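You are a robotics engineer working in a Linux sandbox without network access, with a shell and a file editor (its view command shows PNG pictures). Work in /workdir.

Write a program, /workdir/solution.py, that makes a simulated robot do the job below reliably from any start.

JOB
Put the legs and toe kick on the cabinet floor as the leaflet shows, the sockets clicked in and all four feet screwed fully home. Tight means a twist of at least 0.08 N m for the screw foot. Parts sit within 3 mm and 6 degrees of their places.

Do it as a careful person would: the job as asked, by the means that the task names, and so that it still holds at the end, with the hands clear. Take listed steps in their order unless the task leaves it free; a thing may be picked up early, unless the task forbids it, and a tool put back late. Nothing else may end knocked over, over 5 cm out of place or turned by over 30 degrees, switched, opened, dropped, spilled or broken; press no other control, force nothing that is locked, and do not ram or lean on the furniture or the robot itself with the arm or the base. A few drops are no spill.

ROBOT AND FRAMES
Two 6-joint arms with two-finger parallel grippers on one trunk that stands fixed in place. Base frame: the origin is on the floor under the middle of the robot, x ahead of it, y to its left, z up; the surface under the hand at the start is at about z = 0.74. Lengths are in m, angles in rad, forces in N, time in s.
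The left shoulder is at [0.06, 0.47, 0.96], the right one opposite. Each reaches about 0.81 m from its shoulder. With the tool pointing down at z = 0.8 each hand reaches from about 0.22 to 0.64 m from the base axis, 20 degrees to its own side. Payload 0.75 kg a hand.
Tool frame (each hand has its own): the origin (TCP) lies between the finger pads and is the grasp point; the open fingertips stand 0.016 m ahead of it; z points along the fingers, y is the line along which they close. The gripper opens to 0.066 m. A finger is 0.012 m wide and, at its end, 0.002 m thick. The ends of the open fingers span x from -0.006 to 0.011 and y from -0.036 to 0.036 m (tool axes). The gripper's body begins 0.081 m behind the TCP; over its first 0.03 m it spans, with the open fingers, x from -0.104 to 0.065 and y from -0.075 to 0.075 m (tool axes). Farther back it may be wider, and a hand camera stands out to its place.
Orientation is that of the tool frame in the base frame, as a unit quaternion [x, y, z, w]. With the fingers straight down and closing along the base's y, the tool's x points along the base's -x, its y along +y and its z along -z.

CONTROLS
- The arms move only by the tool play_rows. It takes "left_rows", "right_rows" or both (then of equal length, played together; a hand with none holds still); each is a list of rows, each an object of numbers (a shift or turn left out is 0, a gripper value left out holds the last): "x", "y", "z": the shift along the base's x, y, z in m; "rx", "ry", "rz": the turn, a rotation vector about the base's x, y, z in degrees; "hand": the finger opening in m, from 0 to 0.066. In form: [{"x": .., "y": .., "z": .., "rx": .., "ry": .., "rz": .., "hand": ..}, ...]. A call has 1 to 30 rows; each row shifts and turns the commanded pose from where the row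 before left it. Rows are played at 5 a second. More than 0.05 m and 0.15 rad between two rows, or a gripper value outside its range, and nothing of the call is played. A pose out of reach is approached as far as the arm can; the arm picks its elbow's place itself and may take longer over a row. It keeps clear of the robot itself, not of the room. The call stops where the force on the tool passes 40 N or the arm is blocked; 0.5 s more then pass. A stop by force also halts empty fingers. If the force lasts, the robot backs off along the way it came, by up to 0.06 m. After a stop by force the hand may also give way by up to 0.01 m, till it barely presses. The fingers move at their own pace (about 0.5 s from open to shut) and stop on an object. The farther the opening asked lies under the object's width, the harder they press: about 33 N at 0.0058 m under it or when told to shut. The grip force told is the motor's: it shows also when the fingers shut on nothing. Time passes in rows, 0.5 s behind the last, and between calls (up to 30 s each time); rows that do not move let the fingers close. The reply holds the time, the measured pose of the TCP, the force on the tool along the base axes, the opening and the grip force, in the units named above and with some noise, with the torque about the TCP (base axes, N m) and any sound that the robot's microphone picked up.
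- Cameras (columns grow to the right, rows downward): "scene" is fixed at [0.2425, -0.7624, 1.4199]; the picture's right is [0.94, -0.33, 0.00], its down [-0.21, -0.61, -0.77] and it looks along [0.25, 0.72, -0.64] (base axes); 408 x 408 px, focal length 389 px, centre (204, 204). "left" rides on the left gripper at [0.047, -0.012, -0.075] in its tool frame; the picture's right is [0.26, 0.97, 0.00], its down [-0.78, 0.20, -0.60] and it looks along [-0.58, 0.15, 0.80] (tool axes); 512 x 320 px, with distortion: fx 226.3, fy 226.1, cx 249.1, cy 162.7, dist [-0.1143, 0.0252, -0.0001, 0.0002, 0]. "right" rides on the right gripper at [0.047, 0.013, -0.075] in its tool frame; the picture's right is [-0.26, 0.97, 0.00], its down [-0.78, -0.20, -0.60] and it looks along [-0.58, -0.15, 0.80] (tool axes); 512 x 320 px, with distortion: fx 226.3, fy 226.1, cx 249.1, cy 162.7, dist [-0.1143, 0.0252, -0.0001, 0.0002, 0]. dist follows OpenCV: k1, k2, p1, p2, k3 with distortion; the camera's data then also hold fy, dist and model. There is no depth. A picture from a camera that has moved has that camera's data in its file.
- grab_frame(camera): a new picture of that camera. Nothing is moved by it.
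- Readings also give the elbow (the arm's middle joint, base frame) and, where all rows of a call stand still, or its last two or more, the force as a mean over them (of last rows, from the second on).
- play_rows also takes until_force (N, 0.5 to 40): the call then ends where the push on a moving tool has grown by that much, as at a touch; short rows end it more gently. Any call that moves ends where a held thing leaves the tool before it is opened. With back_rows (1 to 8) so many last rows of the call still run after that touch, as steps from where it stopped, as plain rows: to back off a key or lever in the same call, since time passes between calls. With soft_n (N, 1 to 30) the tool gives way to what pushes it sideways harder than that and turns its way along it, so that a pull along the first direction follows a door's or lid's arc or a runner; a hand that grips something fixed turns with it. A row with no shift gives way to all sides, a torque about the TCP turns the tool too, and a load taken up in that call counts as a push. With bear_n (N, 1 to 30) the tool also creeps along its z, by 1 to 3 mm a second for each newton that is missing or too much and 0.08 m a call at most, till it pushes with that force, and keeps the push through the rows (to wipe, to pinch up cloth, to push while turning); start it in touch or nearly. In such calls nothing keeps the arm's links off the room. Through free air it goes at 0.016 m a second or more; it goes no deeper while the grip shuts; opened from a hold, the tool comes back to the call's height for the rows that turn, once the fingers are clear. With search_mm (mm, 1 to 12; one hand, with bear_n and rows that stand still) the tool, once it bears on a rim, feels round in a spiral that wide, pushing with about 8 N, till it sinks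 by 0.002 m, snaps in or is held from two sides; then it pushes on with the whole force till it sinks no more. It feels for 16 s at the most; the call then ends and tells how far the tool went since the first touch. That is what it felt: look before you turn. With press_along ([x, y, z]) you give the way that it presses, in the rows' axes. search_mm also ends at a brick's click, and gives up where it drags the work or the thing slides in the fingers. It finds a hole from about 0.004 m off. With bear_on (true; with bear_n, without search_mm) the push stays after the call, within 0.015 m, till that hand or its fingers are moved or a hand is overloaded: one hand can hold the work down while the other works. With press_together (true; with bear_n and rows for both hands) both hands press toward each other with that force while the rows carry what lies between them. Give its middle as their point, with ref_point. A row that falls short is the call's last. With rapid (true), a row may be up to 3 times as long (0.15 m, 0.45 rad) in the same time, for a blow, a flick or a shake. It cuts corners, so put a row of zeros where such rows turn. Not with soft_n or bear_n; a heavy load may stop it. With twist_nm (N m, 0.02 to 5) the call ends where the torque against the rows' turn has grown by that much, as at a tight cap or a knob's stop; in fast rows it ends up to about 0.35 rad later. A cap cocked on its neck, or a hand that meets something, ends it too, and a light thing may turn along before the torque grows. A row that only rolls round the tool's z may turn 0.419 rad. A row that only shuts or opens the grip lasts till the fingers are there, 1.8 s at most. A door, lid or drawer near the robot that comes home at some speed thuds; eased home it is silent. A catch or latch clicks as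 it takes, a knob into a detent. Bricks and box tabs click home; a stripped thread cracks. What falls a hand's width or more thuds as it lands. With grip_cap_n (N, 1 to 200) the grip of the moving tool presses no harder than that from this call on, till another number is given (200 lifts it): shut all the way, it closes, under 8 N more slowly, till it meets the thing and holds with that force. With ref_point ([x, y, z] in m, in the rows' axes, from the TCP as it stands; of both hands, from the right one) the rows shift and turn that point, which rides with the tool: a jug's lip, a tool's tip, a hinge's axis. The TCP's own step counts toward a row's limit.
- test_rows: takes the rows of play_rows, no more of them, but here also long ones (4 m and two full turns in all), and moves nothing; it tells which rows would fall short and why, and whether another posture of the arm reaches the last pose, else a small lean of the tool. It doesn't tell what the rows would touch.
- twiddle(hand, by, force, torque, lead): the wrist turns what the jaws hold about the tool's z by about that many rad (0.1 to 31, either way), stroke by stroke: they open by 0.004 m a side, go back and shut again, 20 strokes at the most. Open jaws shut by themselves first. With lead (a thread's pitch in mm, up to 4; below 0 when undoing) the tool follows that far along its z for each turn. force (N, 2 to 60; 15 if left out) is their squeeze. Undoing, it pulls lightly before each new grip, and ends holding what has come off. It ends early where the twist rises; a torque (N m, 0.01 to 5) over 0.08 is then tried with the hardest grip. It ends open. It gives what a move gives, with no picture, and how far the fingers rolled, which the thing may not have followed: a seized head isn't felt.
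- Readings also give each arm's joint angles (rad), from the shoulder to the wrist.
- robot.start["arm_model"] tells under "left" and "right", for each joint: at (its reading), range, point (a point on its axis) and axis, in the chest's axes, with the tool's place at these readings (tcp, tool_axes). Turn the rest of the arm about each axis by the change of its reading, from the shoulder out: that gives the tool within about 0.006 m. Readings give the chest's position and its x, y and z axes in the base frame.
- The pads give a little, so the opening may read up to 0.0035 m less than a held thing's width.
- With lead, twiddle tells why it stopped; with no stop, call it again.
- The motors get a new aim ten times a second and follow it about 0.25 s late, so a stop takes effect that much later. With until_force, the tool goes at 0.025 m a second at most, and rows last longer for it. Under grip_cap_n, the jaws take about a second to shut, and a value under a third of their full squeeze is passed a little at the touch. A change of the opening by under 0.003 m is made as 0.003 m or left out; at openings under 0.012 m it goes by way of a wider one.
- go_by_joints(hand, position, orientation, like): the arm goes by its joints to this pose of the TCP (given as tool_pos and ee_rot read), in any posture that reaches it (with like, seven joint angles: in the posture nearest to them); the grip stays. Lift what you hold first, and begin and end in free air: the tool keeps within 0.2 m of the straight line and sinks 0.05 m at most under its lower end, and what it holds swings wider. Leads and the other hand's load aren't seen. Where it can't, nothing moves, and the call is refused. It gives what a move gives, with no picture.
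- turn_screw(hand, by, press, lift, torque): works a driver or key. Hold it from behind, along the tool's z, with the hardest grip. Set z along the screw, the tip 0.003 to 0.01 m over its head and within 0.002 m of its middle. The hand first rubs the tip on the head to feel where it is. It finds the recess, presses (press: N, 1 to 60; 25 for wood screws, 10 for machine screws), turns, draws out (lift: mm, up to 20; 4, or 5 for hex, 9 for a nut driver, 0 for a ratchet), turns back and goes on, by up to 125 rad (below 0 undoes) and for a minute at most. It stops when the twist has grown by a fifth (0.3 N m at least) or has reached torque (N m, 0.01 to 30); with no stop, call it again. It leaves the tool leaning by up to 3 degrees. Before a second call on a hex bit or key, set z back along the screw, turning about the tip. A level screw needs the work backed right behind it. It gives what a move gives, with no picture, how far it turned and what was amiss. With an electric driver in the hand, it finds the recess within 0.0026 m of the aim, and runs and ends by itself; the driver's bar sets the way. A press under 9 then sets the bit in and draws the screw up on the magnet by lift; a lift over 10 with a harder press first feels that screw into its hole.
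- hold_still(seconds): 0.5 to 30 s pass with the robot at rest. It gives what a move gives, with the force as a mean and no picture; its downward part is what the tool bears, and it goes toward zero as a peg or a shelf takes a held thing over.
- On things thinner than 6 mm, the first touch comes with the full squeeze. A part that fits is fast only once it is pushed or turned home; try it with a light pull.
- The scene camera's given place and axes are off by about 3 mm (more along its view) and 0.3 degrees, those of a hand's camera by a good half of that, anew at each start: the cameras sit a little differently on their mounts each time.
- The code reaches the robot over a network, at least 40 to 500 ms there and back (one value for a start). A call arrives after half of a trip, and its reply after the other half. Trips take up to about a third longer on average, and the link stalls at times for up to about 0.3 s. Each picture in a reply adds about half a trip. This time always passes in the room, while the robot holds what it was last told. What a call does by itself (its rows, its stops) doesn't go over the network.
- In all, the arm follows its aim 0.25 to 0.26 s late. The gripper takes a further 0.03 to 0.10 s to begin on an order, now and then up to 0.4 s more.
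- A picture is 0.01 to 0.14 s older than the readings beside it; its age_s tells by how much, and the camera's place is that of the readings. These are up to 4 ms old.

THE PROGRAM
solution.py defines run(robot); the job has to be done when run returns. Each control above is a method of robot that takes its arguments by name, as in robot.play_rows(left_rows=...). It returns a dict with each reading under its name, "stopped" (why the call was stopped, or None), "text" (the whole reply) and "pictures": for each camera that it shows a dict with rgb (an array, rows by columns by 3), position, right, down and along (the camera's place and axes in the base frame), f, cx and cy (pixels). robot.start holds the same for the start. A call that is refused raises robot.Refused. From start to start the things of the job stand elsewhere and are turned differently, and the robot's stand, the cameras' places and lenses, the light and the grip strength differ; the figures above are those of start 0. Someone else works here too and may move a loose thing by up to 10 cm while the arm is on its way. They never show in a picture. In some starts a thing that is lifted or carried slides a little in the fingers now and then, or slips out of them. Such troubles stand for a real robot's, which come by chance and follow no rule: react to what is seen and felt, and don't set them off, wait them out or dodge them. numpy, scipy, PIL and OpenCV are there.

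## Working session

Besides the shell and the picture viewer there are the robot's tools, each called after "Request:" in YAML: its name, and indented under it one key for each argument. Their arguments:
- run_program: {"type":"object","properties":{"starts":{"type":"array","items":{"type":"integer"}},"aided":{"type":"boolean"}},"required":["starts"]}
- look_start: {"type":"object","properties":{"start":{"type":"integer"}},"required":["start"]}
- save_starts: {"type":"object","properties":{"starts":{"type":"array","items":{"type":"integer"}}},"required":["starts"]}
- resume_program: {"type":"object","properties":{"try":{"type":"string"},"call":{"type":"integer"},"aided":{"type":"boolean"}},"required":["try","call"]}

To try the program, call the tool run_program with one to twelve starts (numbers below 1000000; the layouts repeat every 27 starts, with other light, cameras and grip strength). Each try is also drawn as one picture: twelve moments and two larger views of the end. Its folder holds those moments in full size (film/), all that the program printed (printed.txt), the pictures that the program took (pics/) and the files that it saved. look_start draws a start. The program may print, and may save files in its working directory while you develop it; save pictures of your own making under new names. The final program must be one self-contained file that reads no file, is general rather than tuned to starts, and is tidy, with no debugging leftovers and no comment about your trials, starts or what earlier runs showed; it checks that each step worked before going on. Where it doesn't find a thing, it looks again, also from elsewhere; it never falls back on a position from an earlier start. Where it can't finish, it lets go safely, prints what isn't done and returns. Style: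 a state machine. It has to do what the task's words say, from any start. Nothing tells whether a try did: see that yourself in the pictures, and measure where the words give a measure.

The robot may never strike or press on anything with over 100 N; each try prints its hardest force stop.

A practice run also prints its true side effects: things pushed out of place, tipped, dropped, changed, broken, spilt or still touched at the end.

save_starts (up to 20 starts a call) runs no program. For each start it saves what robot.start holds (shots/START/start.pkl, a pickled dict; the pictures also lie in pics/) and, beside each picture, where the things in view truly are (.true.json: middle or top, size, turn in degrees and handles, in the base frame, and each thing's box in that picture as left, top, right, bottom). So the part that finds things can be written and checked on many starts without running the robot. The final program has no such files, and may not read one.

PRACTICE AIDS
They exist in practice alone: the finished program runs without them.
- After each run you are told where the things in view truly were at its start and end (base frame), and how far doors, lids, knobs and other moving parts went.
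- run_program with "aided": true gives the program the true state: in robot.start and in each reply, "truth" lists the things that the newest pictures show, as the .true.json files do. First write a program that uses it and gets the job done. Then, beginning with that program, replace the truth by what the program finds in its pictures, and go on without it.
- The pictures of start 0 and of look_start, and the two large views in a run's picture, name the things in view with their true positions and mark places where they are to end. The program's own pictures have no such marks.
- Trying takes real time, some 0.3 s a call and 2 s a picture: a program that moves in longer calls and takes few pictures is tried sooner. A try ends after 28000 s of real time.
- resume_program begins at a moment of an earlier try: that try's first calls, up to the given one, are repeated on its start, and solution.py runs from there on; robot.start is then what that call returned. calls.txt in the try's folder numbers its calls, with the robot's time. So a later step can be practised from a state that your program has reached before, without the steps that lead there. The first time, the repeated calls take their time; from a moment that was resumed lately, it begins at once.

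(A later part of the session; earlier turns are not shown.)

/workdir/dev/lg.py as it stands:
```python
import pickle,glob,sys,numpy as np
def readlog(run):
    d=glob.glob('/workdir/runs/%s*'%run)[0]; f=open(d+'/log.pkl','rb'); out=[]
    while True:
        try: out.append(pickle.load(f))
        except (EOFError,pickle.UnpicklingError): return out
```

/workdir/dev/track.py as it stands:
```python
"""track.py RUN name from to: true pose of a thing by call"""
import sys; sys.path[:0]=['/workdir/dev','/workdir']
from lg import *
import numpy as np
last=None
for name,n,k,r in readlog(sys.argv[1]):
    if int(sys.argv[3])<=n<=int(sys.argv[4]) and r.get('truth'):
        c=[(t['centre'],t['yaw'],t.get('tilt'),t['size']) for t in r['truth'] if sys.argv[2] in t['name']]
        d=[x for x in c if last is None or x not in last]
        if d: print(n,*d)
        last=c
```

```bash
cd /workdir; for s in 4 10; do echo == $s; sed -n '/^> [a-z]*_kick/,$p' runs/036_start$s/log.txt | cut -c1-130; python dev/track.py 036_start$s kick 76 200 | cut -c1-42; done
```

```text
== 4
> pick_kick R <[-45.   0.  70.] y-169.1 l37.2> <[-45.   0.  70.] y180.0 l20.0> #76
  #77 t267 l 30  p [ 295.7  420.3 1019.2] F [12.8 -4.2  3. ] M [-8. 12.  5.] o66.0 
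  #78 t268 l 4  p [ 295.5  420.4 1019.1] F [ 6.8 -2.2  0.4] M [-11.   4.   7.] o66.0 
  #79 t275 r 30  p [ 540.6 -148.1  982.1] F [-21.6 -14.7  -6. ] M [ 5. 14. -1.] o66.0 
  #80 t276 r 2  p [ 540.4 -145.8  983.2] F [-18.1 -13.   -5.9] M [15. -9.  2.] o66.0 
  #82 t283 r 26  p [ 630.9 -106.7  855.7] F [5.4 3.1 5.8] M [-22.  36.   4.] o51.0 
  > approach R <[657.8 -84.6 810. ] y-77.1 l37.2> #83
    #84 t289 r 24  p [652.1 -89.4 819.5] F [-9.6 -6.8  3.7] M [-13.  11.   6.] o51.0 
    #85 t296 r 30  p [658.6 -83.  806.3] F [-22.4 -12.7   3.2] M [-3. -5. -4.] o51.0 
    #86 t297 r 2  p [658.7 -83.1 805.9] F [-21.9 -12.9   4.7] M [ 0. -7.  1.] o51.0 
      #87 t299 r 7  p [661.2 -88.4 807.3] F [21.9 13.  -8.4] M [4. 3. 2.] o51.0 
      #88 t300 r 7  p [660.5 -88.6 808.1] F [-25.  -15.    0.8] M [ 25. -30.  -5.] o51.0 stopped in row 1 (right hand): the force 
      #89 t302 r 7  p [661.2 -84.5 811.6] F [-2.8 -1.8 -2.8] M [ 18. -29.  -4.] o51.0 
      #90 t304 r 7  p [656.2 -84.8 803.4] F [14.6  9.3  2.1] M [-26.  34.   4.] o51.0 
    =settle#90 4.5
PRINT KICK: the right hand did not get to its grasp
STEP RECOVER call 90 t304 cpu14
#91 t305 l 0  p [ 294.5  420.7 1019.4] F [-6.9  0.6 -6.3] M [ -2. -48.  -3.] o66.0 
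#92 t306 r 4  p [656.3 -84.9 803. ] F [-26.1 -15.8   2.1] M [ 17. -32.  -6.] o66.0 
#93 t310 r 27  p [653.1 -87.5 805.1] F [-17.2 -10.9   2.8] M [ 17. -27.  -5.] o66.0 stopped in row 15 (right hand): the force on t
#94 t311 r 0  p [652.3 -88.  805.1] F [-12.4  -7.8  -0.1] M [ 9.  3. -3.] o66.0 
> take_stock #94
  #95 t318 r 30  p [591.9 -77.9 896. ] F [27.  18.3 -2.2] M [-4.  2.  3.] o66.0 
  #96 t324 r 27  p [ 302.4 -127.6 1050. ] F [7.7 8.7 1.5] M [18.  0.  4.] o66.0 
  #98 t330 r 27  p [ 533.6 -223.8 1034.1] F [-20.9  -8.6  -7.6] M [  6. -23.  -7.] o66.0 
  #100 t337 r 27  p [ 535.1 -307.8 1013.8] F [26.9  9.5  7.1] M [-21.  37.  -5.] o66.0 
  #102 t344 r 28  p [ 559.1 -367.4 1023.9] F [-8.2 -1.  -0.6] M [1. 3. 4.] o66.0 
  #104 t350 r 28  p [ 394.4 -396.1 1036.2] F [15.5  2.3  3. ] M [ -9. -16.  -4.] o66.0 
  #106 t358 r 30  p [ 322.2 -220.9 1021.1] F [12.6 10.2  4.6] M [-31.  26.   5.] o66.0 
  #107 t359 r 3  p [ 322.  -220.9 1021.1] F [8.4 6.9 0.6] M [-11.  10.   7.] o66.0 
  #109 t366 r 30  p [ 299.6 -414.5 1019.9] F [12.8  3.6  4.3] M [-6.  3. -6.] o66.0 
  #110 t368 r 4  p [ 299.3 -414.6 1019.7] F [11.9  2.9  3.1] M [-11.   9.   0.] o66.0 
  #111 t373 l 23  p [ 302.3  135.  1047.4] F [-7.8 11.8 -5.5] M [17.  5. -3.] o66.0 
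  #113 t380 l 27  p [ 530.9  230.6 1029.7] F [-20.6   9.1  -7.7] M [-12. -44.  12.] o66.0 
  #115 t386 l 27  p [ 529.6  313.6 1015.2] F [17.7 -6.   1.7] M [-10. -12.  -2.] o66.0 
  #117 t393 l 28  p [ 556.6  372.  1024.3] F [-14.6   4.1  -3.8] M [-11. -25.  -6.] o66.0 
  #119 t399 l 28  p [ 390.6  400.6 1038.8] F [15.3 -2.5  2.5] M [11.  3. -3.] o66.0 
  #121 t407 l 30  p [ 321.7  226.8 1017.8] F [ 12.2 -10.5   4.1] M [43. 28. -7.] o66.0 
  #122 t408 l 3  p [ 321.3  226.4 1017.7] F [ 7.4 -7.1  0.7] M [35. 24. -4.] o66.0 
  > read_scene [12] #123
    =spot_kick#123 <[655.2 -39.8 740. ] y92.2 l0.0>
    =fit_part#123 <[342.  224.  739.6] y0.0 l0.0> share 0.94 n 184
    =fit_part#123 <[620.5 174.5 739.6] y0.0 l0.0> share 0.94 n 355
    =fit_part#123 <[588.1 418.3 740.2] y0.0 l0.0> share 0.90 n 594
    =fit_part#123 <[369.  319.4 739.9] y0.0 l0.0> share 0.93 n 159
    =fit_part#123 <[ 690.2 -357.2  738.1] y0.0 l0.0> share 0.90 n 830
    =fit_part#123 <[485.2 240.1 740. ] y0.0 l0.0> share 0.80 n 351
    =fit_part#123 <[ 343.4 -249.9  738.4] y0.0 l0.0> share 0.82 n 222
    =fit_part#123 <[472.3 176.3 739.9] y0.0 l0.0> share 0.81 n 347
    =fit_part#123 <[ 281.  -382.3  739.2] y0.0 l0.0> share 0.84 n 85
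    =fit_part#123 <[ 458.5 -287.5  740.5] y0.0 l0.0> share 0.77 n 122
    =fit_part#123 <[ 591.1 -444.5  739.1] y0.0 l0.0> share 0.65 n 265
    =fit_part#123 <[ 387.8 -418.9  738.9] y0.0 l0.0> share 0.84 n 121
    = True
STEP SOCKETS call 123 t408 cpu16
> pick L socket@<[342.  224.  739.6] y0.0 l0.0> <[342.  224.  779.6] y135.0 l0.0> #123
  #124 t416 l 30  p [343.  225.9 867.5] F [ 0.8 -2.1  6.3] M [27. 34.  7.] o66.0 
  #125 t418 l 6  p [342.7 227.2 836.8] F [ 1.7 -2.2  5.5] M [31. 35.  3.] o66.0 
  =fit_part#126 <[342.4 223.4 739.8] y0.0 l0.0> share 0.72 n 65
  > approach L <[342.4 223.4 779.8] y135.0 l0.0> #126
    #127 t420 l 4  p [342.2 228.4 791.1] F [ 3.  -2.5  7.2] M [36. 29. -3.] o66.0 
    #128 t422 l 5  p [340.9 227.8 778.1] F [ 0.6 -0.1  6.8] M [27. 40.  6.] o66.0 
    =settle#128 1.2
  #129 t424 l 4  p [341.  227.9 777.9] F [ 3.1 -1.6  8.7] M [16. 52.  2.] o39.1 
  #130 t425 l 3  p [340.4 228.  792.9] F [-0.6  1.1 -9.7] M [-33. -32.   8.] o39.1 
> insert L 2 #130
  #131 t430 l 22  p [298.8  18.9 820.1] F [-6.4 11.9  3.4] M [ 4. -5. -6.] o39.1 
  =fit_carried#132 <[-1.1  0.5 39. ] y135.2 l1.6>
  =fit_floor#132 <[411.1 -59.  739.8] y3.4 l0.1> share 0.99 n 145
  #133 t432 l 4  p [296.9  19.7 805.9] F [-9.4 15.8  1.9] M [-19. -23.   3.] o39.1 
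    #134 t434 l 3  p [298.4  20.  803. ] F [ 0.9 -2.4  5.6] M [46. 14. -4.] o39.1 
    #135 t435 l 3  p [296.6  19.5 800.4] F [-1.   1.7  5.3] M [41. 14. -3.] o39.1 
  =settle#135 1.0
    #136 t436 l 4  p [296.7  19.  796. ] F [ 1.  -2.1  5.3] M [44. 15.  6.] o39.1 
    #137 t438 l 4  p [297.6  19.7 792.2] F [ 2.  -1.1  5.3] M [37. 21.  5.] o39.1 
    #138 t440 l 4  p [297.   20.4 786.8] F [ 2.5 -1.6  4.4] M [37. 19.  0.] o39.1 
    #139 t441 l 3  p [297.4  19.3 785.6] F [-7.5 16.6  6.9] M [2. 7. 1.] o39.1 
  =lower#139 0.6
  > push_home L <[296.4  14.1 786.9] y138.2 l1.6> 0.6 #139
    #140 t442 l 4  p [297.6  19.5 784.9] F [-1.4  1.9 17.5] M [-56. -25.   4.] o39.1 
    #141 t444 l 4  p [297.2  20.4 783.8] F [ 5.  -9.8 24.9] M [  3.   9. -11.] o39.1  heard: snap
    = True
  #142 t446 l 5  p [296.9  20.3 784.2] F [-9.9 16.6 -2.5] M [-40. -37.  -3.] o39.1 
  #143 t447 l 4  p [297.   20.2 784.3] F [ 0.8 -2.4  0.2] M [29. 24.  5.] o66.0 
  #144 t449 l 5  p [295.4  23.1 826.6] F [-1.1  0.3 -9.6] M [-37. -26.   1.] o66.0 
  > check_seated L socket 2 #144
    =fit_floor#145 <[410.5 -58.6 740.5] y3.4 l0.4> share 0.95 n 158
    =fit_part#145 <[296.2  14.5 746.5] y3.4 l0.4> share 0.77 n 69
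    = <[295.8  14.5 748.9] y3.4 l0.4>
STEP SOCKETS call 145 t449 cpu16
> pick L socket@<[620.5 174.5 739.6] y0.0 l0.0> <[620.5 174.5 779.6] y150.0 l15.0> #145
  #146 t455 l 23  p [607.7 186.9 834.8] F [ 3.7 -3.1  5.1] M [23. 42.  1.] o66.0 
  =fit_part#147 <[621.4 174.1 739.3] y0.0 l0.0> share 0.61 n 57
  > approach L <[621.4 174.1 779.3] y150.0 l15.0> #147
    #148 t457 l 4  p [617.6 183.8 788.7] F [-23.   11.    3.6] M [32. 37. -7.] o66.0 
    #149 t464 l 29  p [621.  176.6 779.8] F [ 4.9 -3.1  4.8] M [18. 47.  3.] o66.0 
      #150 t466 l 7  p [619.6 185.4 769.7] F [-3.6  3.3  3.1] M [17. 43. -2.] o66.0 
      #151 t468 l 7  p [621.2 177.7 780.4] F [ 33.2 -16.6  -6.5] M [33. 36. -1.] o66.0 
      #152 t470 l 7  p [622.4 182.9 779.5] F [10.8 -5.9  2.6] M [24. 43. -1.] o66.0 
      #153 t472 l 7  p [618.8 178.8 776.4] F [ 4.5 -2.1  2.2] M [30. 30. -6.] o66.0 
    =settle#153 2.6
  #154 t474 l 4  p [618.4 177.9 776.7] F [-18.2   9.3   0.7] M [-26. -34.   4.] o39.4 
  #155 t476 l 9  p [618.5 178.1 795.7] F [14.8 -6.4 -8.2] M [-31. -37.   0.] o39.4 
> set_down L <[330. -50. 798.] y120.0 l15.0> <[330. -50. 758.] y0.0 l0.0> #155
  #156 t483 l 30  p [333.7 -43.4 816.4] F [ 12.5 -22.7  -4.9] M [39. 28.  2.] o39.4 
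  #157 t485 l 5  p [332.8 -43.9 816.2] F [ 2.5 -4.   3.2] M [37. 29. -3.] o39.4 
  =fit_carried#158 <[ 8.   0.7 37.8] y149.8 l12.1>
  #159 t487 l 4  p [332.7 -44.  806.5] F [-11.3  20.3   1.8] M [-34. -29.   1.] o39.4 
    #160 t488 l 4  p [330.8 -43.4 798.6] F [ 2.2 -4.2  3.2] M [24.  1. -7.] o39.4 
    #161 t490 l 4  p [331.4 -44.3 796.1] F [-6.  10.3  3.7] M [47. 15. -6.] o39.4 
    #162 t492 l 4  p [331.8 -45.4 793.2] F [-4.   9.4  7.4] M [-1.  3.  0.] o39.4 
    #163 t493 l 4  p [331.9 -45.6 793.1] F [  8.9 -13.9  10.5] M [40. 18. -2.] o39.4 
  =lower#163 2.3
  #164 t495 l 4  p [329.4 -43.4 787. ] F [-3.7  7.9  4.2] M [-2.  6. -1.] o65.6 
  #165 t496 l 5  p [322.8 -31.8 837.7] F [  8.1 -13.6  -6.4] M [-47. -14.   2.] o65.6 
STEP SOCKETS call 165 t496 cpu17
> pick R socket@<[330. -50. 758.] y0.0 l0.0> <[330. -50. 798.] y-120.0 l0.0> #165
  #166 t503 l 30  p [ 299.   421.4 1021.8] F [12.5 -3.7  2.8] M [ -5. -46.   4.] o65.6 
  #167 t504 l 1  p [ 298.5  421.5 1021.3] F [10.3 -2.6  4.3] M [ 8. 18.  0.] o65.6 
  #168 t510 r 28  p [329.8 -47.8 856.2] F [1.  1.  4.8] M [-2.  0. -7.] o66.0 
  =fit_part#169 <[329.3 -51.1 757.2] y0.0 l0.0> share 0.73 n 64
  > approach R <[329.3 -51.1 797.2] y-120.0 l0.0> #169
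    #170 t512 r 4  p [327.1 -48.8 810.5] F [2.8 2.7 6.2] M [-35.  14.   9.] o66.0 
    #171 t514 r 5  p [325.9 -47.5 796.2] F [-11.  -17.6   3.4] M [-6. -1. -6.] o66.0 
      #172 t515 r 3  p [328.5 -47.8 797. ] F [ 3.4  8.  -4.7] M [-29.  13.  12.] o66.0 
    =settle#172 1.3
  #173 t517 r 4  p [329.  -47.1 798.1] F [ 6.4 11.1  0.5] M [-28.  22.  -1.] o39.4 
  #174 t518 r 3  p [327.7 -49.9 811.8] F [ -1.2   0.2 -10. ] M [ 38. -17.  -7.] o39.4 
> insert R 0 #174
  #175 t522 r 17  p [ 303.9 -109.2  823.7] F [-0.9 -0.1  4.8] M [-24.  31.   0.] o39.4 
  =fit_carried#176 <[-0.6 -0.6 38.7] y-120.2 l4.0>
  =fit_floor#176 <[410.3 -58.8 740.3] y3.4 l0.2> share 0.95 n 165
  #177 t525 r 5  p [ 301.1 -110.6  806. ] F [ -9.6 -13.5   3. ] M [ 18. -26.   3.] o39.4 
    #178 t526 r 3  p [ 302.6 -109.4  805.7] F [ -8.1 -10.2   4.2] M [-32.  13.   7.] o39.4 
    #179 t527 r 3  p [ 302.6 -109.5  804. ] F [-2.4 -1.3  3.9] M [ 17. -13.  -6.] o39.4 
  =settle#179 0.9
    #180 t529 r 4  p [ 302.6 -110.5  798.9] F [-0.7  0.9  5.9] M [-21.  18.   3.] o39.4 
    #181 t530 r 4  p [ 303.  -110.4  794.5] F [-1.7 -1.9  4.8] M [-25.  15.  -2.] o39.4 
    #182 t532 r 4  p [ 302.9 -109.8  790.8] F [3.9 1.5 6.7] M [-34.  27.   5.] o39.4 
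    #183 t534 r 4  p [ 302.9 -110.   788. ] F [ 0.5 -2.8  8. ] M [-31.   8.   4.] o39.4 
  =lower#183 0.9
  > push_home R <[ 304.4 -113.3  786.7] y-147.0 l3.9> 0.9 #183
    #184 t535 r 4  p [ 302.3 -110.4  786.8] F [-1.6 -4.7 14.6] M [ 41. -19.   1.] o39.4 
    #185 t537 r 4  p [ 302.1 -110.7  785.3] F [ 6.8  7.3 24.7] M [-22.  41.   6.] o39.1  heard: snap
    = True
  #186 t538 r 4  p [ 301.5 -111.1  785.9] F [-7.1 -9.9 -5. ] M [ 39. -31.   3.] o39.1 
  #187 t540 r 4  p [ 302.2 -111.1  786.7] F [-5.3 -8.1 -1.4] M [ 9. -4. -5.] o66.0 
  #188 t542 r 5  p [ 303.5 -111.5  832.4] F [ 2.1  1.7 -8.6] M [16. -4. -1.] o66.0 
  > check_seated R socket 0 #188
    =fit_floor#189 <[409.9 -59.2 740.4] y3.4 l0.2> share 0.92 n 211
    =fit_part#189 <[ 303.5 -115.5  746.6] y3.4 l0.2> share 0.80 n 71
    = <[ 303.1 -115.6  748. ] y3.4 l0.2>
STEP SOCKETS call 189 t542 cpu17
> lead_floor L 2 <[-110.   80.   48.] y135.0 l0.0> [37] #189
  #190 t549 r 26  p [ 299.1 -413.7 1020.1] F [11.3  3.7  0.3] M [ 13. -38. -10.] o66.0 
  #191 t556 l 30  p [297.7  18.4 843.4] F [ 2.4 -2.1  5.6] M [44. 22. -3.] o65.6 
  =fit_floor#192 <[410.2 -58.6 740.1] y3.4 l0.2> share 0.90 n 156
  > approach L <[295.5  14.6 788.2] y138.4 l0.2> #192
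    #193 t558 l 4  p [297.2  20.4 799.6] F [ 1.6 -3.3  6.2] M [37. 26. 10.] o65.6 
    #194 t560 l 5  p [296.4  21.8 785.1] F [-1.4  3.   4.7] M [12. 17.  7.] o65.6 
      #195 t561 l 3  p [296.7  18.5 785.4] F [-6.4 13.5  2.9] M [-22.   2.   5.] o65.6 
      #196 t562 l 3  p [296.9  20.8 785.1] F [  7.8 -16.6  -6.2] M [-10.   4.  12.] o65.6 
    =settle#196 0.7
  #197 t564 l 4  p [297.1  21.3 785.2] F [  5.6 -11.1  -0.9] M [-42.  29.   2.] o39.1 
  #198 t570 l 30  p [338.7 124.3 784.1] F [ 6.  -3.1  4.4] M [-31. -13. -23.] o39.8 stopped in row 30 (left hand): the force on th
  #199 t572 l 4  p [338.2 123.6 784.3] F [ 10.4 -10.3  -1.4] M [ 41.  43. -14.] o39.8 
  #200 t574 l 4  p [338.1 122.9 785. ] F [ 8.4 -9.6 -7.4] M [ 21.  11. -12.] o65.6 
  #201 t575 l 5  p [339.4 122.4 840.4] F [ 3.7 -4.4 -8.3] M [-22.  -7.   4.] o65.6 
  =fit_floor#202 <[300.  -16.  732.2] y-70.3 l2.3> share 0.10 n 30
  =fit_floor#202 <[313.3 -19.8 735.2] y-63.7 l2.3> share 0.12 n 29
  =fit_floor#202 <[321.7 -19.2 743. ] y-60.4 l1.4> share 0.13 n 32
  =fit_floor#202 <[331.3 -16.3 751.6] y-57.0 l4.2> share 0.18 n 40
  =fit_floor#202 <[344.6 -15.1 756.2] y-51.1 l3.7> share 0.15 n 29
  =fit_floor#202 <[352.5 -19.1 744.1] y-48.7 l4.8> share 0.14 n 28
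  =fit_floor#202 <[382.1 -11.4 739.8] y-34.7 l0.2> share 0.81 n 183
  =fit_floor#202 <[382.1 -11.4 739.8] y-34.7 l0.2> share 0.81 n 183
  =fit_floor#202 <[382.1 -11.4 739.8] y-34.7 l0.2> share 0.82 n 184
  =fit_floor#202 <[382.1 -11.4 740. ] y-34.7 l0.0> share 0.99 n 170
STEP SOCKETS call 202 t575 cpu18
> pick L socket@<[369.  319.4 739.9] y0.0 l0.0> <[369.  319.4 779.9] y150.0 l0.0> #202
  #203 t582 l 25  p [368.6 322.4 838.3] F [ 1.8 -2.   7.1] M [17. 47. -2.] o65.6 
  =fit_part#204 <[369.8 319.  739.5] y0.0 l0.0> share 0.74 n 65
  > approach L <[369.8 319.  779.5] y150.0 l0.0> #204
    #205 t584 l 4  p [365.5 323.7 790.4] F [ 2.  -3.1  6.8] M [28. 36. -5.] o65.6 
    #206 t585 l 5  p [368.9 322.6 778.3] F [-9.4  4.   5.9] M [20. 44.  2.] o65.6 
    =settle#206 0.9
  #207 t587 l 4  p [370.1 322.1 778.4] F [-4.7  1.3  9.3] M [23. 49.  0.] o39.8 
  #208 t588 l 3  p [368.9 323.9 793.9] F [ -1.   -0.1 -10.3] M [-12. -44.  -5.] o39.8 
> set_down L <[340. -10. 798.] y120.0 l0.0> <[340. -10. 758.] y0.0 l0.0> #208
  #209 t595 l 30  p [345.8  -4.9 816.2] F [ 2.  -2.9  5.3] M [43. 15. -4.] o39.8 
  #210 t596 l 2  p [344.7  -4.4 813.8] F [ 1.4 -2.2  4.1] M [40. 15. -7.] o39.8 
  =fit_carried#211 <[ 0.4  0.5 39.4] y149.9 l1.6>
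  #212 t598 l 4  p [340.2  -5.6 806.3] F [-12.5  21.2   0.9] M [-44. -15.   0.] o39.8 
    #213 t600 l 4  p [341.3  -4.9 800.3] F [-11.7  19.6   3.1] M [31.  6. -1.] o39.8 
    #214 t601 l 4  p [341.5  -5.1 796.6] F [-11.5  18.4   3.6] M [31.  6. -3.] o39.8 
    #215 t603 l 4  p [342.6  -6.4 795.7] F [-3.3  5.7  8. ] M [50.  7.  0.] o39.8 
  =lower#215 3.1
  #216 t604 l 4  p [342.6  -6.5 791. ] F [-12.   19.7   2.6] M [-17. -23.  -2.] o66.0 
  #217 t606 l 5  p [342.7  -6.6 842.4] F [  8.3 -15.5  -4.2] M [  7. -10.   2.] o66.0 
STEP SOCKETS call 217 t606 cpu19
> pick R socket@<[340. -10. 758.] y0.0 l0.0> <[340. -10. 798.] y-120.0 l0.0> #217
  #218 t613 l 30  p [ 296.7  415.4 1022.2] F [12.9 -3.7  3. ] M [  9. -14.   3.] o66.0 
  #219 t614 l 4  p [ 296.2  415.9 1022.6] F [ 8.9 -5.  -1. ] M [  1. -42.   3.] o66.0 
  #220 t621 r 30  p [340.2  -3.7 855.3] F [1.3 3.1 5.9] M [-38.  22.   0.] o66.0 
  #221 t622 r 1  p [339.5  -4.6 852.7] F [4.5 6.6 4.9] M [-32.  16.   2.] o66.0 
  =fit_part#222 <[340.8 -11.1 757.2] y0.0 l0.0> share 0.76 n 68
  > approach R <[340.8 -11.1 797.2] y-120.0 l0.0> #222
    #223 t624 r 4  p [338.9  -8.7 813.1] F [3.4 4.1 6.1] M [-25.  28.   1.] o66.0 
    #224 t626 r 5  p [338.6  -9.7 796.4] F [-1.4 -2.8  4.7] M [-34.  17.   4.] o66.0 
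      #225 t627 r 3  p [339.8  -7.2 797.1] F [-4.9 -8.6  3.4] M [-34.   9.   5.] o66.0 
< truncated lines 212-415 >
...] o30.3 
    #356 t900 l 3  p [290.6  76.7 861.7] F [-5.9 11.7  1.2] M [31. 29. -2.] o30.3 
  =settle#356 2.1
    #357 t901 l 4  p [289.9  77.8 857.2] F [0.  0.6 5.5] M [43. 17. -7.] o30.3 
    #358 t903 l 4  p [289.2  77.1 852.8] F [-0.4  2.   3.7] M [27.  6. -6.] o30.3 
    #359 t904 l 4  p [289.   77.3 848.5] F [-1.   2.8  6.7] M [43. 23. -6.] o30.3 
    #360 t906 l 4  p [289.   77.1 842.9] F [-1.9  2.4  5. ] M [40. 14.  1.] o30.3 
    #361 t907 l 4  p [289.   77.4 837.8] F [-4.6  8.7  3.2] M [12.  9.  5.] o30.3 
    #362 t909 l 4  p [289.   77.4 833.9] F [-2.4  6.4  4. ] M [27. -6. -8.] o30.3 
    #363 t910 l 4  p [289.3  76.6 827.9] F [ 1.2 -0.7  6.6] M [60. 12. -5.] o30.3 
  =lower#363 -0.6
  > push_home L <[288.5  71.6 830.3] y117.0 l0.2> -0.6 #363
    #364 t912 l 4  p [289.1  76.9 827.4] F [ 1.8 -2.1  5. ] M [26. 28.  3.] o30.3 
    = True
  #365 t914 l 4  p [289.4  75.5 828.6] F [-5.4  8.7 -5.8] M [-35.   3.   4.] o30.3 
  #366 t915 l 4  p [290.4  74.8 829.6] F [ 2.  -3.4 -3.8] M [34. 27.  5.] o66.0 
  #367 t917 l 5  p [289.8  73.1 881.7] F [ 0.3 -0.9 -8.7] M [-22. -26.  -3.] o66.0 
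  > check_seated L leg 0 #367
    =fit_floor#368 <[361.9 -24.8 740.2] y-77.5 l0.1> share 0.98 n 119
    =fit_part#368 <[289.2  71.7 762.3] y-77.5 l0.1> share 0.51 n 69
    = <[289.4  71.7 763.3] y-77.5 l0.1>
STEP LEGS call 368 t917 cpu23
> pick R leg@<[ 690.2 -357.2  738.1] y0.0 l0.0> <[ 690.2 -357.2  808.1] y-165.0 l15.0> #368
  #369 t923 l 26  p [ 295.1  416.8 1019.1] F [ 7.  -3.1 -1. ] M [  3. -49.   3.] o66.0 
  #370 t930 r 30  p [ 671.8 -360.3  868.5] F [-21.7  -2.6   2. ] M [ 0. 42. -2.] o66.0 
  #371 t936 r 26  p [ 679.7 -360.1  863.1] F [-21.2  -2.2   2.1] M [-11.  20.  -1.] o66.0 
  =fit_part#372 <[ 690.1 -357.4  737.7] y0.0 l0.0> share 0.83 n 113
  > approach R <[ 690.1 -357.4  807.7] y-165.0 l15.0> #372
    #373 t943 r 30  p [ 685.9 -355.9  830.3] F [-13.3  -2.2   3.2] M [-13.  42.   3.] o66.0 
    #374 t946 r 9  p [ 688.  -354.   817.9] F [-15.1  -1.9   4. ] M [-19.  39.   3.] o66.0 
    #375 t952 r 29  p [ 690.  -357.4  804. ] F [-36.6  -5.6   1.7] M [ 15. -38.  -5.] o66.0 
      #376 t954 r 7  p [ 699.  -353.8  822.7] F [19.   3.   1.6] M [ 4. 43.  6.] o66.0 
      #377 t957 r 8  p [ 686.6 -355.7  793.4] F [-7.7 -1.5  3.7] M [ 4. 14. -3.] o66.0 
      #378 t959 r 7  p [ 691.1 -355.1  801.9] F [-8.3 -0.4  0.5] M [  2. -16.  -2.] o66.0 stopped in row 7 (right hand): the force
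      #379 t961 r 7  p [ 691.2 -354.7  803.5] F [ 9.4  2.1 -6.3] M [ -3. -27.  -5.] o66.0 
    =settle#379 1.4
  #380 t963 r 4  p [ 691.5 -354.1  805.1] F [-5.  -0.5 -0.4] M [-3. -7. -7.] o30.3 
  #381 t965 r 9  p [ 693.  -353.7  823.2] F [-12.4  -2.1  -6.1] M [  4. -39.  -3.] o30.3 
> set_down R <[390. -90. 828.] y-135.0 l15.0> <[390. -90. 758.] y0.0 l0.0> #381
  #382 t972 r 30  p [ 676.5 -356.5  868.6] F [-8.9 -0.8 -4.2] M [ -5. -41.  -2.] o30.3 
  #383 t979 r 30  p [ 515.3 -159.5  873.5] F [21.1 14.  -2.7] M [-16.  36.   3.] o30.3 
  #384 t982 r 12  p [388.2 -94.9 854.3] F [3.  3.  6.1] M [-22.  30.  -1.] o30.3 
  =fit_carried#385 <[18.2 -0.8 68.9] y-164.8 l13.5>
  #386 t984 r 5  p [388.7 -87.1 836.6] F [-10.5 -11.8   2.1] M [ 10. -17.   2.] o30.3 
    #387 t986 r 4  p [391.6 -86.3 831.8] F [-5.6 -5.3  3.7] M [-33.  28.  -1.] o30.3 
    #388 t987 r 4  p [390.8 -86.9 828.2] F [6.  6.3 9.5] M [-32.  38.   3.] o30.3 
  =lower#388 1.2
  #389 t989 r 4  p [390.4 -87.2 827.7] F [3.2 3.3 5.6] M [-34.  27.   6.] o66.0 
  #390 t990 r 5  p [382.7 -95.1 875.8] F [10.  10.7 -4.9] M [ 23. -14.  -3.] o66.0 
STEP LEGS call 390 t990 cpu23
> pick R leg@<[390. -90. 758.] y0.0 l0.0> <[390. -90. 828.] y-135.0 l0.0> #390
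  #391 t994 r 16  p [389.5 -85.7 888.8] F [-3.2 -2.4  3.7] M [ 19. -16.  -2.] o66.0 
  =fit_part#392 <[389.5 -90.8 755.3] y0.0 l0.0> share 0.85 n 115
  > approach R <[389.5 -90.8 825.3] y-135.0 l0.0> #392
    #393 t997 r 5  p [386.3 -90.2 840.8] F [3.4 3.  6.1] M [-27.  29.   2.] o66.0 
    #394 t998 r 5  p [386.4 -88.6 823.6] F [-12.4 -15.1   2.7] M [-36.  21.   5.] o66.0 
      #395 t1000 r 3  p [387.5 -87.  824.2] F [-0.9 -1.  -4.5] M [-36.  21.   1.] o66.0 
    =settle#395 1.1
  #396 t1001 r 4  p [387.8 -85.4 825. ] F [ 2.5  1.9 -0.2] M [-25.  33.   3.] o30.3 
  #397 t1003 r 3  p [387.  -86.  838.9] F [-0.2 -1.2 -9.8] M [ 28. -33.   1.] o30.3 
> insert R 3 #397
  #398 t1009 r 30  p [ 445.7 -101.5  880.5] F [-19.9 -16.9  -2.2] M [ 36. -25.  -2.] o30.3 
  #399 t1013 r 13  p [ 463.  -109.9  881.9] F [-20.8 -16.8  -2. ] M [ 22. -17.  -7.] o30.3 
  =fit_carried#400 <[ 0.9 -0.7 67.6] y-134.7 l0.1>
  =fit_floor#400 <[362.1 -25.9 740.3] y-77.5 l0.2> share 0.99 n 112
  #401 t1015 r 4  p [ 462.9 -113.2  862.3] F [22.2 18.1 -2. ] M [-21.  36.   6.] o30.3 
  =settle#401 1.2
    #402 t1016 r 4  p [ 460.9 -113.6  855.7] F [-8.4 -7.2 -1.3] M [ 32. -25.   1.] o30.3 
    #403 t1018 r 4  p [ 463.3 -111.1  855.3] F [-17.8 -15.7  -0.7] M [ 4.  8. -2.] o30.3 
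  =lower#403 24.8
  > push_home R <[ 462.9 -116.   830.6] y-47.4 l0.1> 24.8 #403
    = False
  #404 t1019 r 4  p [ 466.5 -109.9  869.9] F [-3.2 -3.  -2.5] M [-3. -9. -5.] o30.3 
  #405 t1021 r 3  p [ 462.5 -114.2  871. ] F [-2.3 -3.8 -8.1] M [ 32. -27.   0.] o30.3 
  =fit_carried#406 <[ 5.1 -0.6 65.9] y-134.7 l1.8>
  =fit_floor#406 <[362.  -25.9 740.6] y-77.5 l0.2> share 0.98 n 109
  #407 t1022 r 3  p [ 460.8 -109.3  868.3] F [20.4 18.8 -0.3] M [-32.  26.   7.] o30.3 
    #408 t1024 r 3  p [ 460.4 -111.   865.2] F [4.  4.6 6.3] M [-30.  26.   4.] o30.3 
  =settle#408 1.1
    #409 t1025 r 4  p [ 459.8 -112.4  860.3] F [0.1 1.6 4.3] M [-31.  23.   1.] o30.3 
    #410 t1027 r 4  p [ 460.7 -111.8  856.8] F [-13.3 -11.7   1.6] M [-18.  36.   4.] o30.3 
    #411 t1028 r 4  p [ 461.4 -111.4  852.7] F [4.  3.5 6.1] M [-25.  29.   7.] o30.3 
    #412 t1030 r 4  p [ 461.7 -113.8  846.5] F [-4.2 -6.7  2.4] M [ 27. -35.  -4.] o30.3 
    #413 t1032 r 4  p [ 461.3 -113.4  843.3] F [-4.4 -6.4  3.7] M [-17.   0.   0.] o30.3 
    #414 t1033 r 4  p [ 461.3 -113.2  838.1] F [ 2.  -3.9  6. ] M [-36.  18.   0.] o30.3 
    #415 t1035 r 4  p [ 459.9 -112.   832.4] F [7.9 1.5 6.8] M [-43.  17.   4.] o30.3 
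    #416 t1036 r 4  p [ 459.6 -110.5  829.7] F [-19.  -20.4   4.8] M [-12. -31.   2.] o30.3 
  =lower#416 0.0
  > push_home R <[ 461.2 -114.4  829.6] y-47.3 l1.8> 0.0 #416
    #417 t1038 r 4  p [ 457.4 -113.3  834.4] F [-18.1 -13.6  -2. ] M [ 26. -40.  -4.] o30.3 
    = False
  #418 t1039 r 4  p [ 460.  -113.6  848.5] F [-14.2 -10.7  -5.5] M [ 11. -28.  -6.] o30.3 
  #419 t1041 r 5  p [ 461.7 -110.7  865.1] F [16.7 12.8 -3.6] M [-15.  29.   3.] o30.3 
  =fit_carried#420 <[ 4.7  2.1 66. ] y-134.8 l2.5>
  =fit_floor#420 <[356.5 -24.5 740.5] y-78.5 l0.2> share 0.97 n 108
  #421 t1043 r 3  p [ 455.  -112.   867.2] F [18.1 14.5 -3. ] M [-34.  27.   3.] o30.3 
    #422 t1044 r 3  p [ 451.1 -110.7  862.1] F [7.1 5.3 2.1] M [-14.  29.   4.] o30.3 
    #423 t1046 r 3  p [ 454.  -112.3  862.4] F [-2.9 -1.2  0.3] M [-25.  33.   4.] o30.3 
  =settle#423 1.2
    #424 t1047 r 4  p [ 454.7 -110.1  862.7] F [-6.1 -5.4  2.4] M [-23.  33.   5.] o30.3 
  =lower#424 32.9
  > push_home R <[ 454.8 -114.2  829.5] y-47.2 l2.6> 32.9 #424
    = False
  #425 t1049 r 4  p [ 457.9 -110.7  875.7] F [-8.9 -6.2 -5.9] M [ 11. -32.  -8.] o30.3 
  #426 t1050 r 3  p [ 455.4 -109.6  873.8] F [13.1 10.4 -2.1] M [-7. 24.  6.] o30.3 
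  =fit_carried#427 <[ 2.1  0.2 66.8] y-134.8 l0.7>
  =fit_floor#427 <[356.7 -24.1 740.5] y-78.5 l0.1> share 0.98 n 107
  #428 t1052 r 3  p [ 454.1 -112.2  869.5] F [-10.9  -9.6   0.1] M [ 31. -26.  -1.] o30.3 
    #429 t1053 r 3  p [ 453.4 -112.8  863.4] F [1.3 1.8 5.6] M [-23.  31.   3.] o30.3 
    #430 t1054 r 3  p [ 453.9 -113.3  859.3] F [7.  5.1 4.2] M [-23.  34.   7.] o30.3 
  =settle#430 1.8
    #431 t1056 r 4  p [ 454.1 -113.4  856.2] F [-4.6 -6.5  2.3] M [ 2.  8. -6.] o30.3 
    #432 t1058 r 4  p [ 454.4 -111.9  853.1] F [ 0.2 -1.7  4.2] M [-25.  15.   4.] o30.3 
    #433 t1059 r 4  p [ 455.  -113.3  848.4] F [-1.3 -0.1  4.2] M [-29.  25.   3.] o30.3 
    #434 t1061 r 4  p [ 454.7 -113.4  844. ] F [-9.3 -7.2  3. ] M [20.  9.  1.] o30.3 
    #435 t1062 r 4  p [ 454.5 -113.7  837.8] F [-12.   -9.1   2.4] M [-5. 32.  7.] o30.3 
    #436 t1064 r 4  p [ 455.  -113.5  833.9] F [0.2 1.1 5. ] M [-18.  42.   6.] o30.3 
    #437 t1066 r 4  p [ 455.1 -113.3  829.2] F [0.4 2.  7.8] M [-32.  49.   3.] o30.3 
  =lower#437 -1.1
  > push_home R <[ 455.7 -116.   830.3] y-46.7 l0.8> -1.1 #437
    #438 t1067 r 4  p [ 454.8 -115.4  836.7] F [-14.4 -10.8   0.2] M [ 21. -40.  -5.] o30.3 
    = False
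  #439 t1069 r 4  p [ 457.3 -116.   849.7] F [-11.   -6.3  -6. ] M [ 20. -30.  -7.] o30.3 
  #440 t1070 r 5  p [ 456.7 -111.1  867.5] F [22.7 18.3 -2.4] M [-22.  33.   0.] o30.3 
  =fit_carried#441 <[-1.1 -2.2 68. ] y-134.9 l1.5>
  =fit_floor#441 <[354.9 -25.9 740.8] y-79.2 l0.2> share 0.97 n 106
  #442 t1072 r 3  p [ 450.1 -115.6  869.3] F [20.  17.6 -3.1] M [14. -1.  8.] o30.3 
    #443 t1073 r 3  p [ 450.9 -118.1  867.2] F [5.2 5.2 4. ] M [-28.  30.   3.] o30.3 
    #444 t1075 r 3  p [ 449.  -116.1  864.3] F [8.7 7.2 3.5] M [-33.  27.   3.] o30.3 
  =settle#444 1.6
    #445 t1076 r 4  p [ 450.4 -115.8  862.8] F [3.  3.3 4.9] M [-32.  24.  -1.] o30.3 
    #446 t1078 r 4  p [ 451.3 -116.7  859.4] F [2.4 1.7 5.1] M [-20.  38.  -5.] o30.3 
    #447 t1080 r 4  p [ 449.4 -116.   853.2] F [-4.7 -5.4  2.3] M [ 26. -25.  -7.] o30.3 
    #448 t1081 r 4  p [ 450.6 -115.8  852.1] F [2.5 4.5 6.8] M [-28.  25.  -4.] o30.3 
  =lower#448 20.3
  > push_home R <[ 451.7 -119.4  832. ] y-46.5 l1.5> 20.3 #448
    #449 t1082 r 4  p [ 449.4 -117.9  857.8] F [-19.2 -16.1  -0.4] M [ 17. -34.  -3.] o30.3 
    = False
  #450 t1084 r 4  p [ 453.5 -116.3  874.2] F [-13.  -10.2  -5.1] M [ 19. -38.  -4.] o30.3 
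  #451 t1086 r 3  p [ 450.  -117.1  868.1] F [21.8 18.2 -2. ] M [-18.  37.   3.] o30.3 
  =fit_carried#452 <[ 5.  -1.2 66.1] y-134.9 l2.1>
  =fit_floor#452 <[354.9 -26.1 740.4] y-79.3 l0.2> share 0.98 n 109
  #453 t1087 r 3  p [ 451.2 -114.3  865.9] F [20.3 18.4 -1.9] M [-36.  26.   5.] o30.3 
    #454 t1089 r 3  p [ 450.2 -115.3  861.7] F [-12.2  -9.9  -1.8] M [ 19. -40.  -3.] o30.3 
    #455 t1090 r 3  p [ 453.  -113.2  865.2] F [-14.5 -12.1  -1.6] M [-3. 15.  3.] o30.3 
  =settle#455 2.4
    #456 t1092 r 4  p [ 451.5 -114.5  859.3] F [9.1 7.8 4.6] M [-20.  35.  -1.] o30.3 
    #457 t1093 r 4  p [ 450.7 -115.6  857.3] F [-6.4 -3.7  3.2] M [-17.  30.  -3.] o30.3 
    #458 t1095 r 4  p [ 453.9 -113.2  855.4] F [-10.5  -8.4   0.9] M [-27.  23.  11.] o30.3 
    #459 t1096 r 4  p [ 454.3 -112.9  853.8] F [ 8.4  7.2 10.2] M [-8.  3.  2.] o30.3 
    #460 t1098 r 5  p [ 452.2 -114.4  852.8] F [10.7  9.2 -0.8] M [ 30. -28.  -6.] o30.3 
  =lower#460 23.0
  > push_home R <[ 452.9 -117.3  829.6] y-46.2 l2.1> 23.0 #460
    = False
  #461 t1100 r 4  p [ 456.7 -112.   871. ] F [-7.9 -5.2 -3.5] M [ 12. -27.  -3.] o30.3 
  #462 t1101 r 3  p [ 451.8 -114.3  869.9] F [12.7 11.9 -0.4] M [  0. -12.   4.] o30.3 
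  =fit_carried#463 <[ 0.6 -0.7 67.3] y-134.9 l0.5>
  =fit_floor#463 <[355.  -26.1 740.4] y-79.3 l0.2> share 0.98 n 107
  #464 t1103 r 3  p [ 450.6 -119.6  857.4] F [19.4 16.9 -1.6] M [-19.  36.   5.] o30.3 
    #465 t1104 r 3  p [ 451.3 -118.1  862.8] F [13.9 10.6 -5.7] M [-31.  30.   7.] o30.3 
  =settle#465 0.8
    #466 t1106 r 4  p [ 450.7 -118.2  858.8] F [1.3 1.5 4.2] M [-5. 17. -1.] o30.3 
    #467 t1107 r 4  p [ 451.4 -117.7  855.4] F [5.5 4.8 4.6] M [-22.  40.   3.] o30.3 
    #468 t1109 r 4  p [ 451.1 -117.7  852.6] F [2.9 3.9 5.8] M [-29.  27.   2.] o30.3 
    #469 t1110 r 4  p [ 451.  -116.2  849.8] F [5.1 4.6 6.3] M [-22.  23.   2.] o30.3 
    #470 t1112 r 4  p [ 449.9 -117.5  843.8] F [1.3 3.2 4.5] M [-1. 10.  4.] o30.3 
    #471 t1113 r 4  p [ 449.8 -118.   838.8] F [-5.2 -1.2  3.9] M [-6.  9.  8.] o30.3 
    #472 t1115 r 4  p [ 450.  -117.5  832.5] F [-17.7 -12.1   2.7] M [ 0. 14.  2.] o30.3 
    #473 t1116 r 4  p [ 450.4 -117.7  829.9] F [-17.8 -11.9   1.5] M [-4. 15.  1.] o30.3 
  =lower#473 -0.6
  > push_home R <[ 452.1 -121.1  830.6] y-46.1 l0.5> -0.6 #473
    #474 t1118 r 4  p [ 450.9 -119.4  836.9] F [-14.2 -10.6  -0.2] M [ 25. -45.  -3.] o30.3 
    = False
  #475 t1119 r 4  p [ 456.3 -117.8  854.2] F [-9.1 -6.2 -3.7] M [ 13. -19.  -8.] o30.3 
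  #476 t1121 r 5  p [ 450.8 -118.1  868.2] F [21.2 17.6 -4.1] M [-2. 14.  2.] o30.3 
  =fit_carried#477 <[ 5.2  0.7 65.5] y-134.9 l1.9>
  =fit_floor#477 <[353.7 -28.1 739.8] y-80.0 l0.4> share 0.98 n 108
  #478 t1123 r 3  p [ 445.8 -116.7  863.7] F [12.7 11.  -3.8] M [-26.  16.   2.] o30.3 
    #479 t1124 r 3  p [ 446.7 -115.6  862.6] F [7.1 7.4 4.4] M [-26.  34.   2.] o30.3 
  =settle#479 0.9
    #480 t1126 r 4  p [ 446.6 -115.8  859.3] F [5.5 4.4 4.7] M [-27.  33.  -2.] o30.3 
    #481 t1128 r 4  p [ 446.2 -115.9  856.2] F [-3.4 -2.4  2.8] M [  0. -13.   0.] o30.3 
    #482 t1129 r 4  p [ 446.3 -116.5  854.4] F [-8.7 -6.5  7.2] M [-6. 33.  0.] o30.3 
    #483 t1130 r 4  p [ 449.5 -114.8  854.1] F [-18.5 -14.9   7.8] M [ 3. 19.  9.] o30.3 
  =lower#483 25.9
  > push_home R <[ 447.9 -118.8  827.9] y-45.7 l2.2> 25.9 #483
    = False
  #484 t1132 r 4  p [ 454.2 -115.4  869.6] F [-5.1 -3.3 -4.7] M [  4. -15.  -6.] o30.3 
  #485 t1133 r 3  p [ 445.8 -116.6  861.7] F [20.7 17.2 -3.1] M [-21.  36.   7.] o30.3 
PRINT LEGS: the leg does not go in
STEP RECOVER call 485 t1133 cpu25
END call 485 t1133 cpu25
76 ([0.629, -0.038, 0.781], 92.0, 0, [0.30
== 10
> slide_kick L <[-147.    0.   70.] y-4.2 l40.3> [22] #95
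  #96 t281 l 30  p [547.5 217.7 981.3] F [-19.5  10.9  -7.5] M [-34. -34.  -1.] o65.7 
  #97 t282 l 3  p [547.8 217.  984.3] F [-23.3  12.2  -7.8] M [-28. -37.   0.] o65.7 
  #99 t289 l 30  p [608.4 236.4 890.9] F [-22.    5.3   0.7] M [ 17.  29. -22.] o37.8 
  #100 t292 l 15  p [639.5 253.9 850.1] F [-27.    4.5   2.7] M [ 13.  31. -37.] o37.8 
  > approach L <[645.1 216.2 810. ] y-93.8 l40.3> #101
    #102 t296 l 13  p [644.3 221.2 818.7] F [ 6.4 -1.   5. ] M [ 19.  35. -31.] o37.8 
    #103 t302 l 29  p [644.4 212.7 809.2] F [ 4.9 -1.2  4.9] M [ 15.  32. -26.] o37.8 
      #104 t304 l 7  p [643.  218.  802.8] F [10.7 -1.2  2.8] M [ -8.  38. -24.] o37.8 
      #105 t306 l 7  p [645.  214.8 806.8] F [-5.9  1.6 -6.7] M [  5. -28.  18.] o37.8 
    =settle#105 0.9
  #106 t307 l 4  p [644.7 214.4 807. ] F [18.3 -2.5 -0.8] M [-12.  38.  -3.] o12.0 
  #107 t314 l 30  p [641.8 256.6 807.1] F [21.3 -6.1 -1.4] M [ -2. -21.  22.] o11.5 
  #108 t318 l 20  p [642.8 425.9 808.8] F [-32.1  -6.5   3. ] M [ 22. -31.  22.] o11.5 
  #109 t320 l 4  p [643.5 425.3 809. ] F [-0.2 -0.4  3.2] M [  0.  38. -34.] o35.5 
  #110 t322 l 9  p [640.2 460.9 846.6] F [12.8  2.2 -8.2] M [ -4. -28.  20.] o35.5 
END call 110 t322 cpu10
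76 ([0.671, 0.07, 0.781], -90.0, 0, [0.304
106 ([0.671, 0.069, 0.781], -91.0, 1, [0.3
107 ([0.67, 0.111, 0.783], -90.0, 4, [0.30
108 ([0.671, 0.279, 0.784], -91.0, 5, [0.3
109 ([0.673, 0.278, 0.781], -91.0, 1, [0.3
110 ([0.673, 0.278, 0.781], -91.0, 0, [0.3
```

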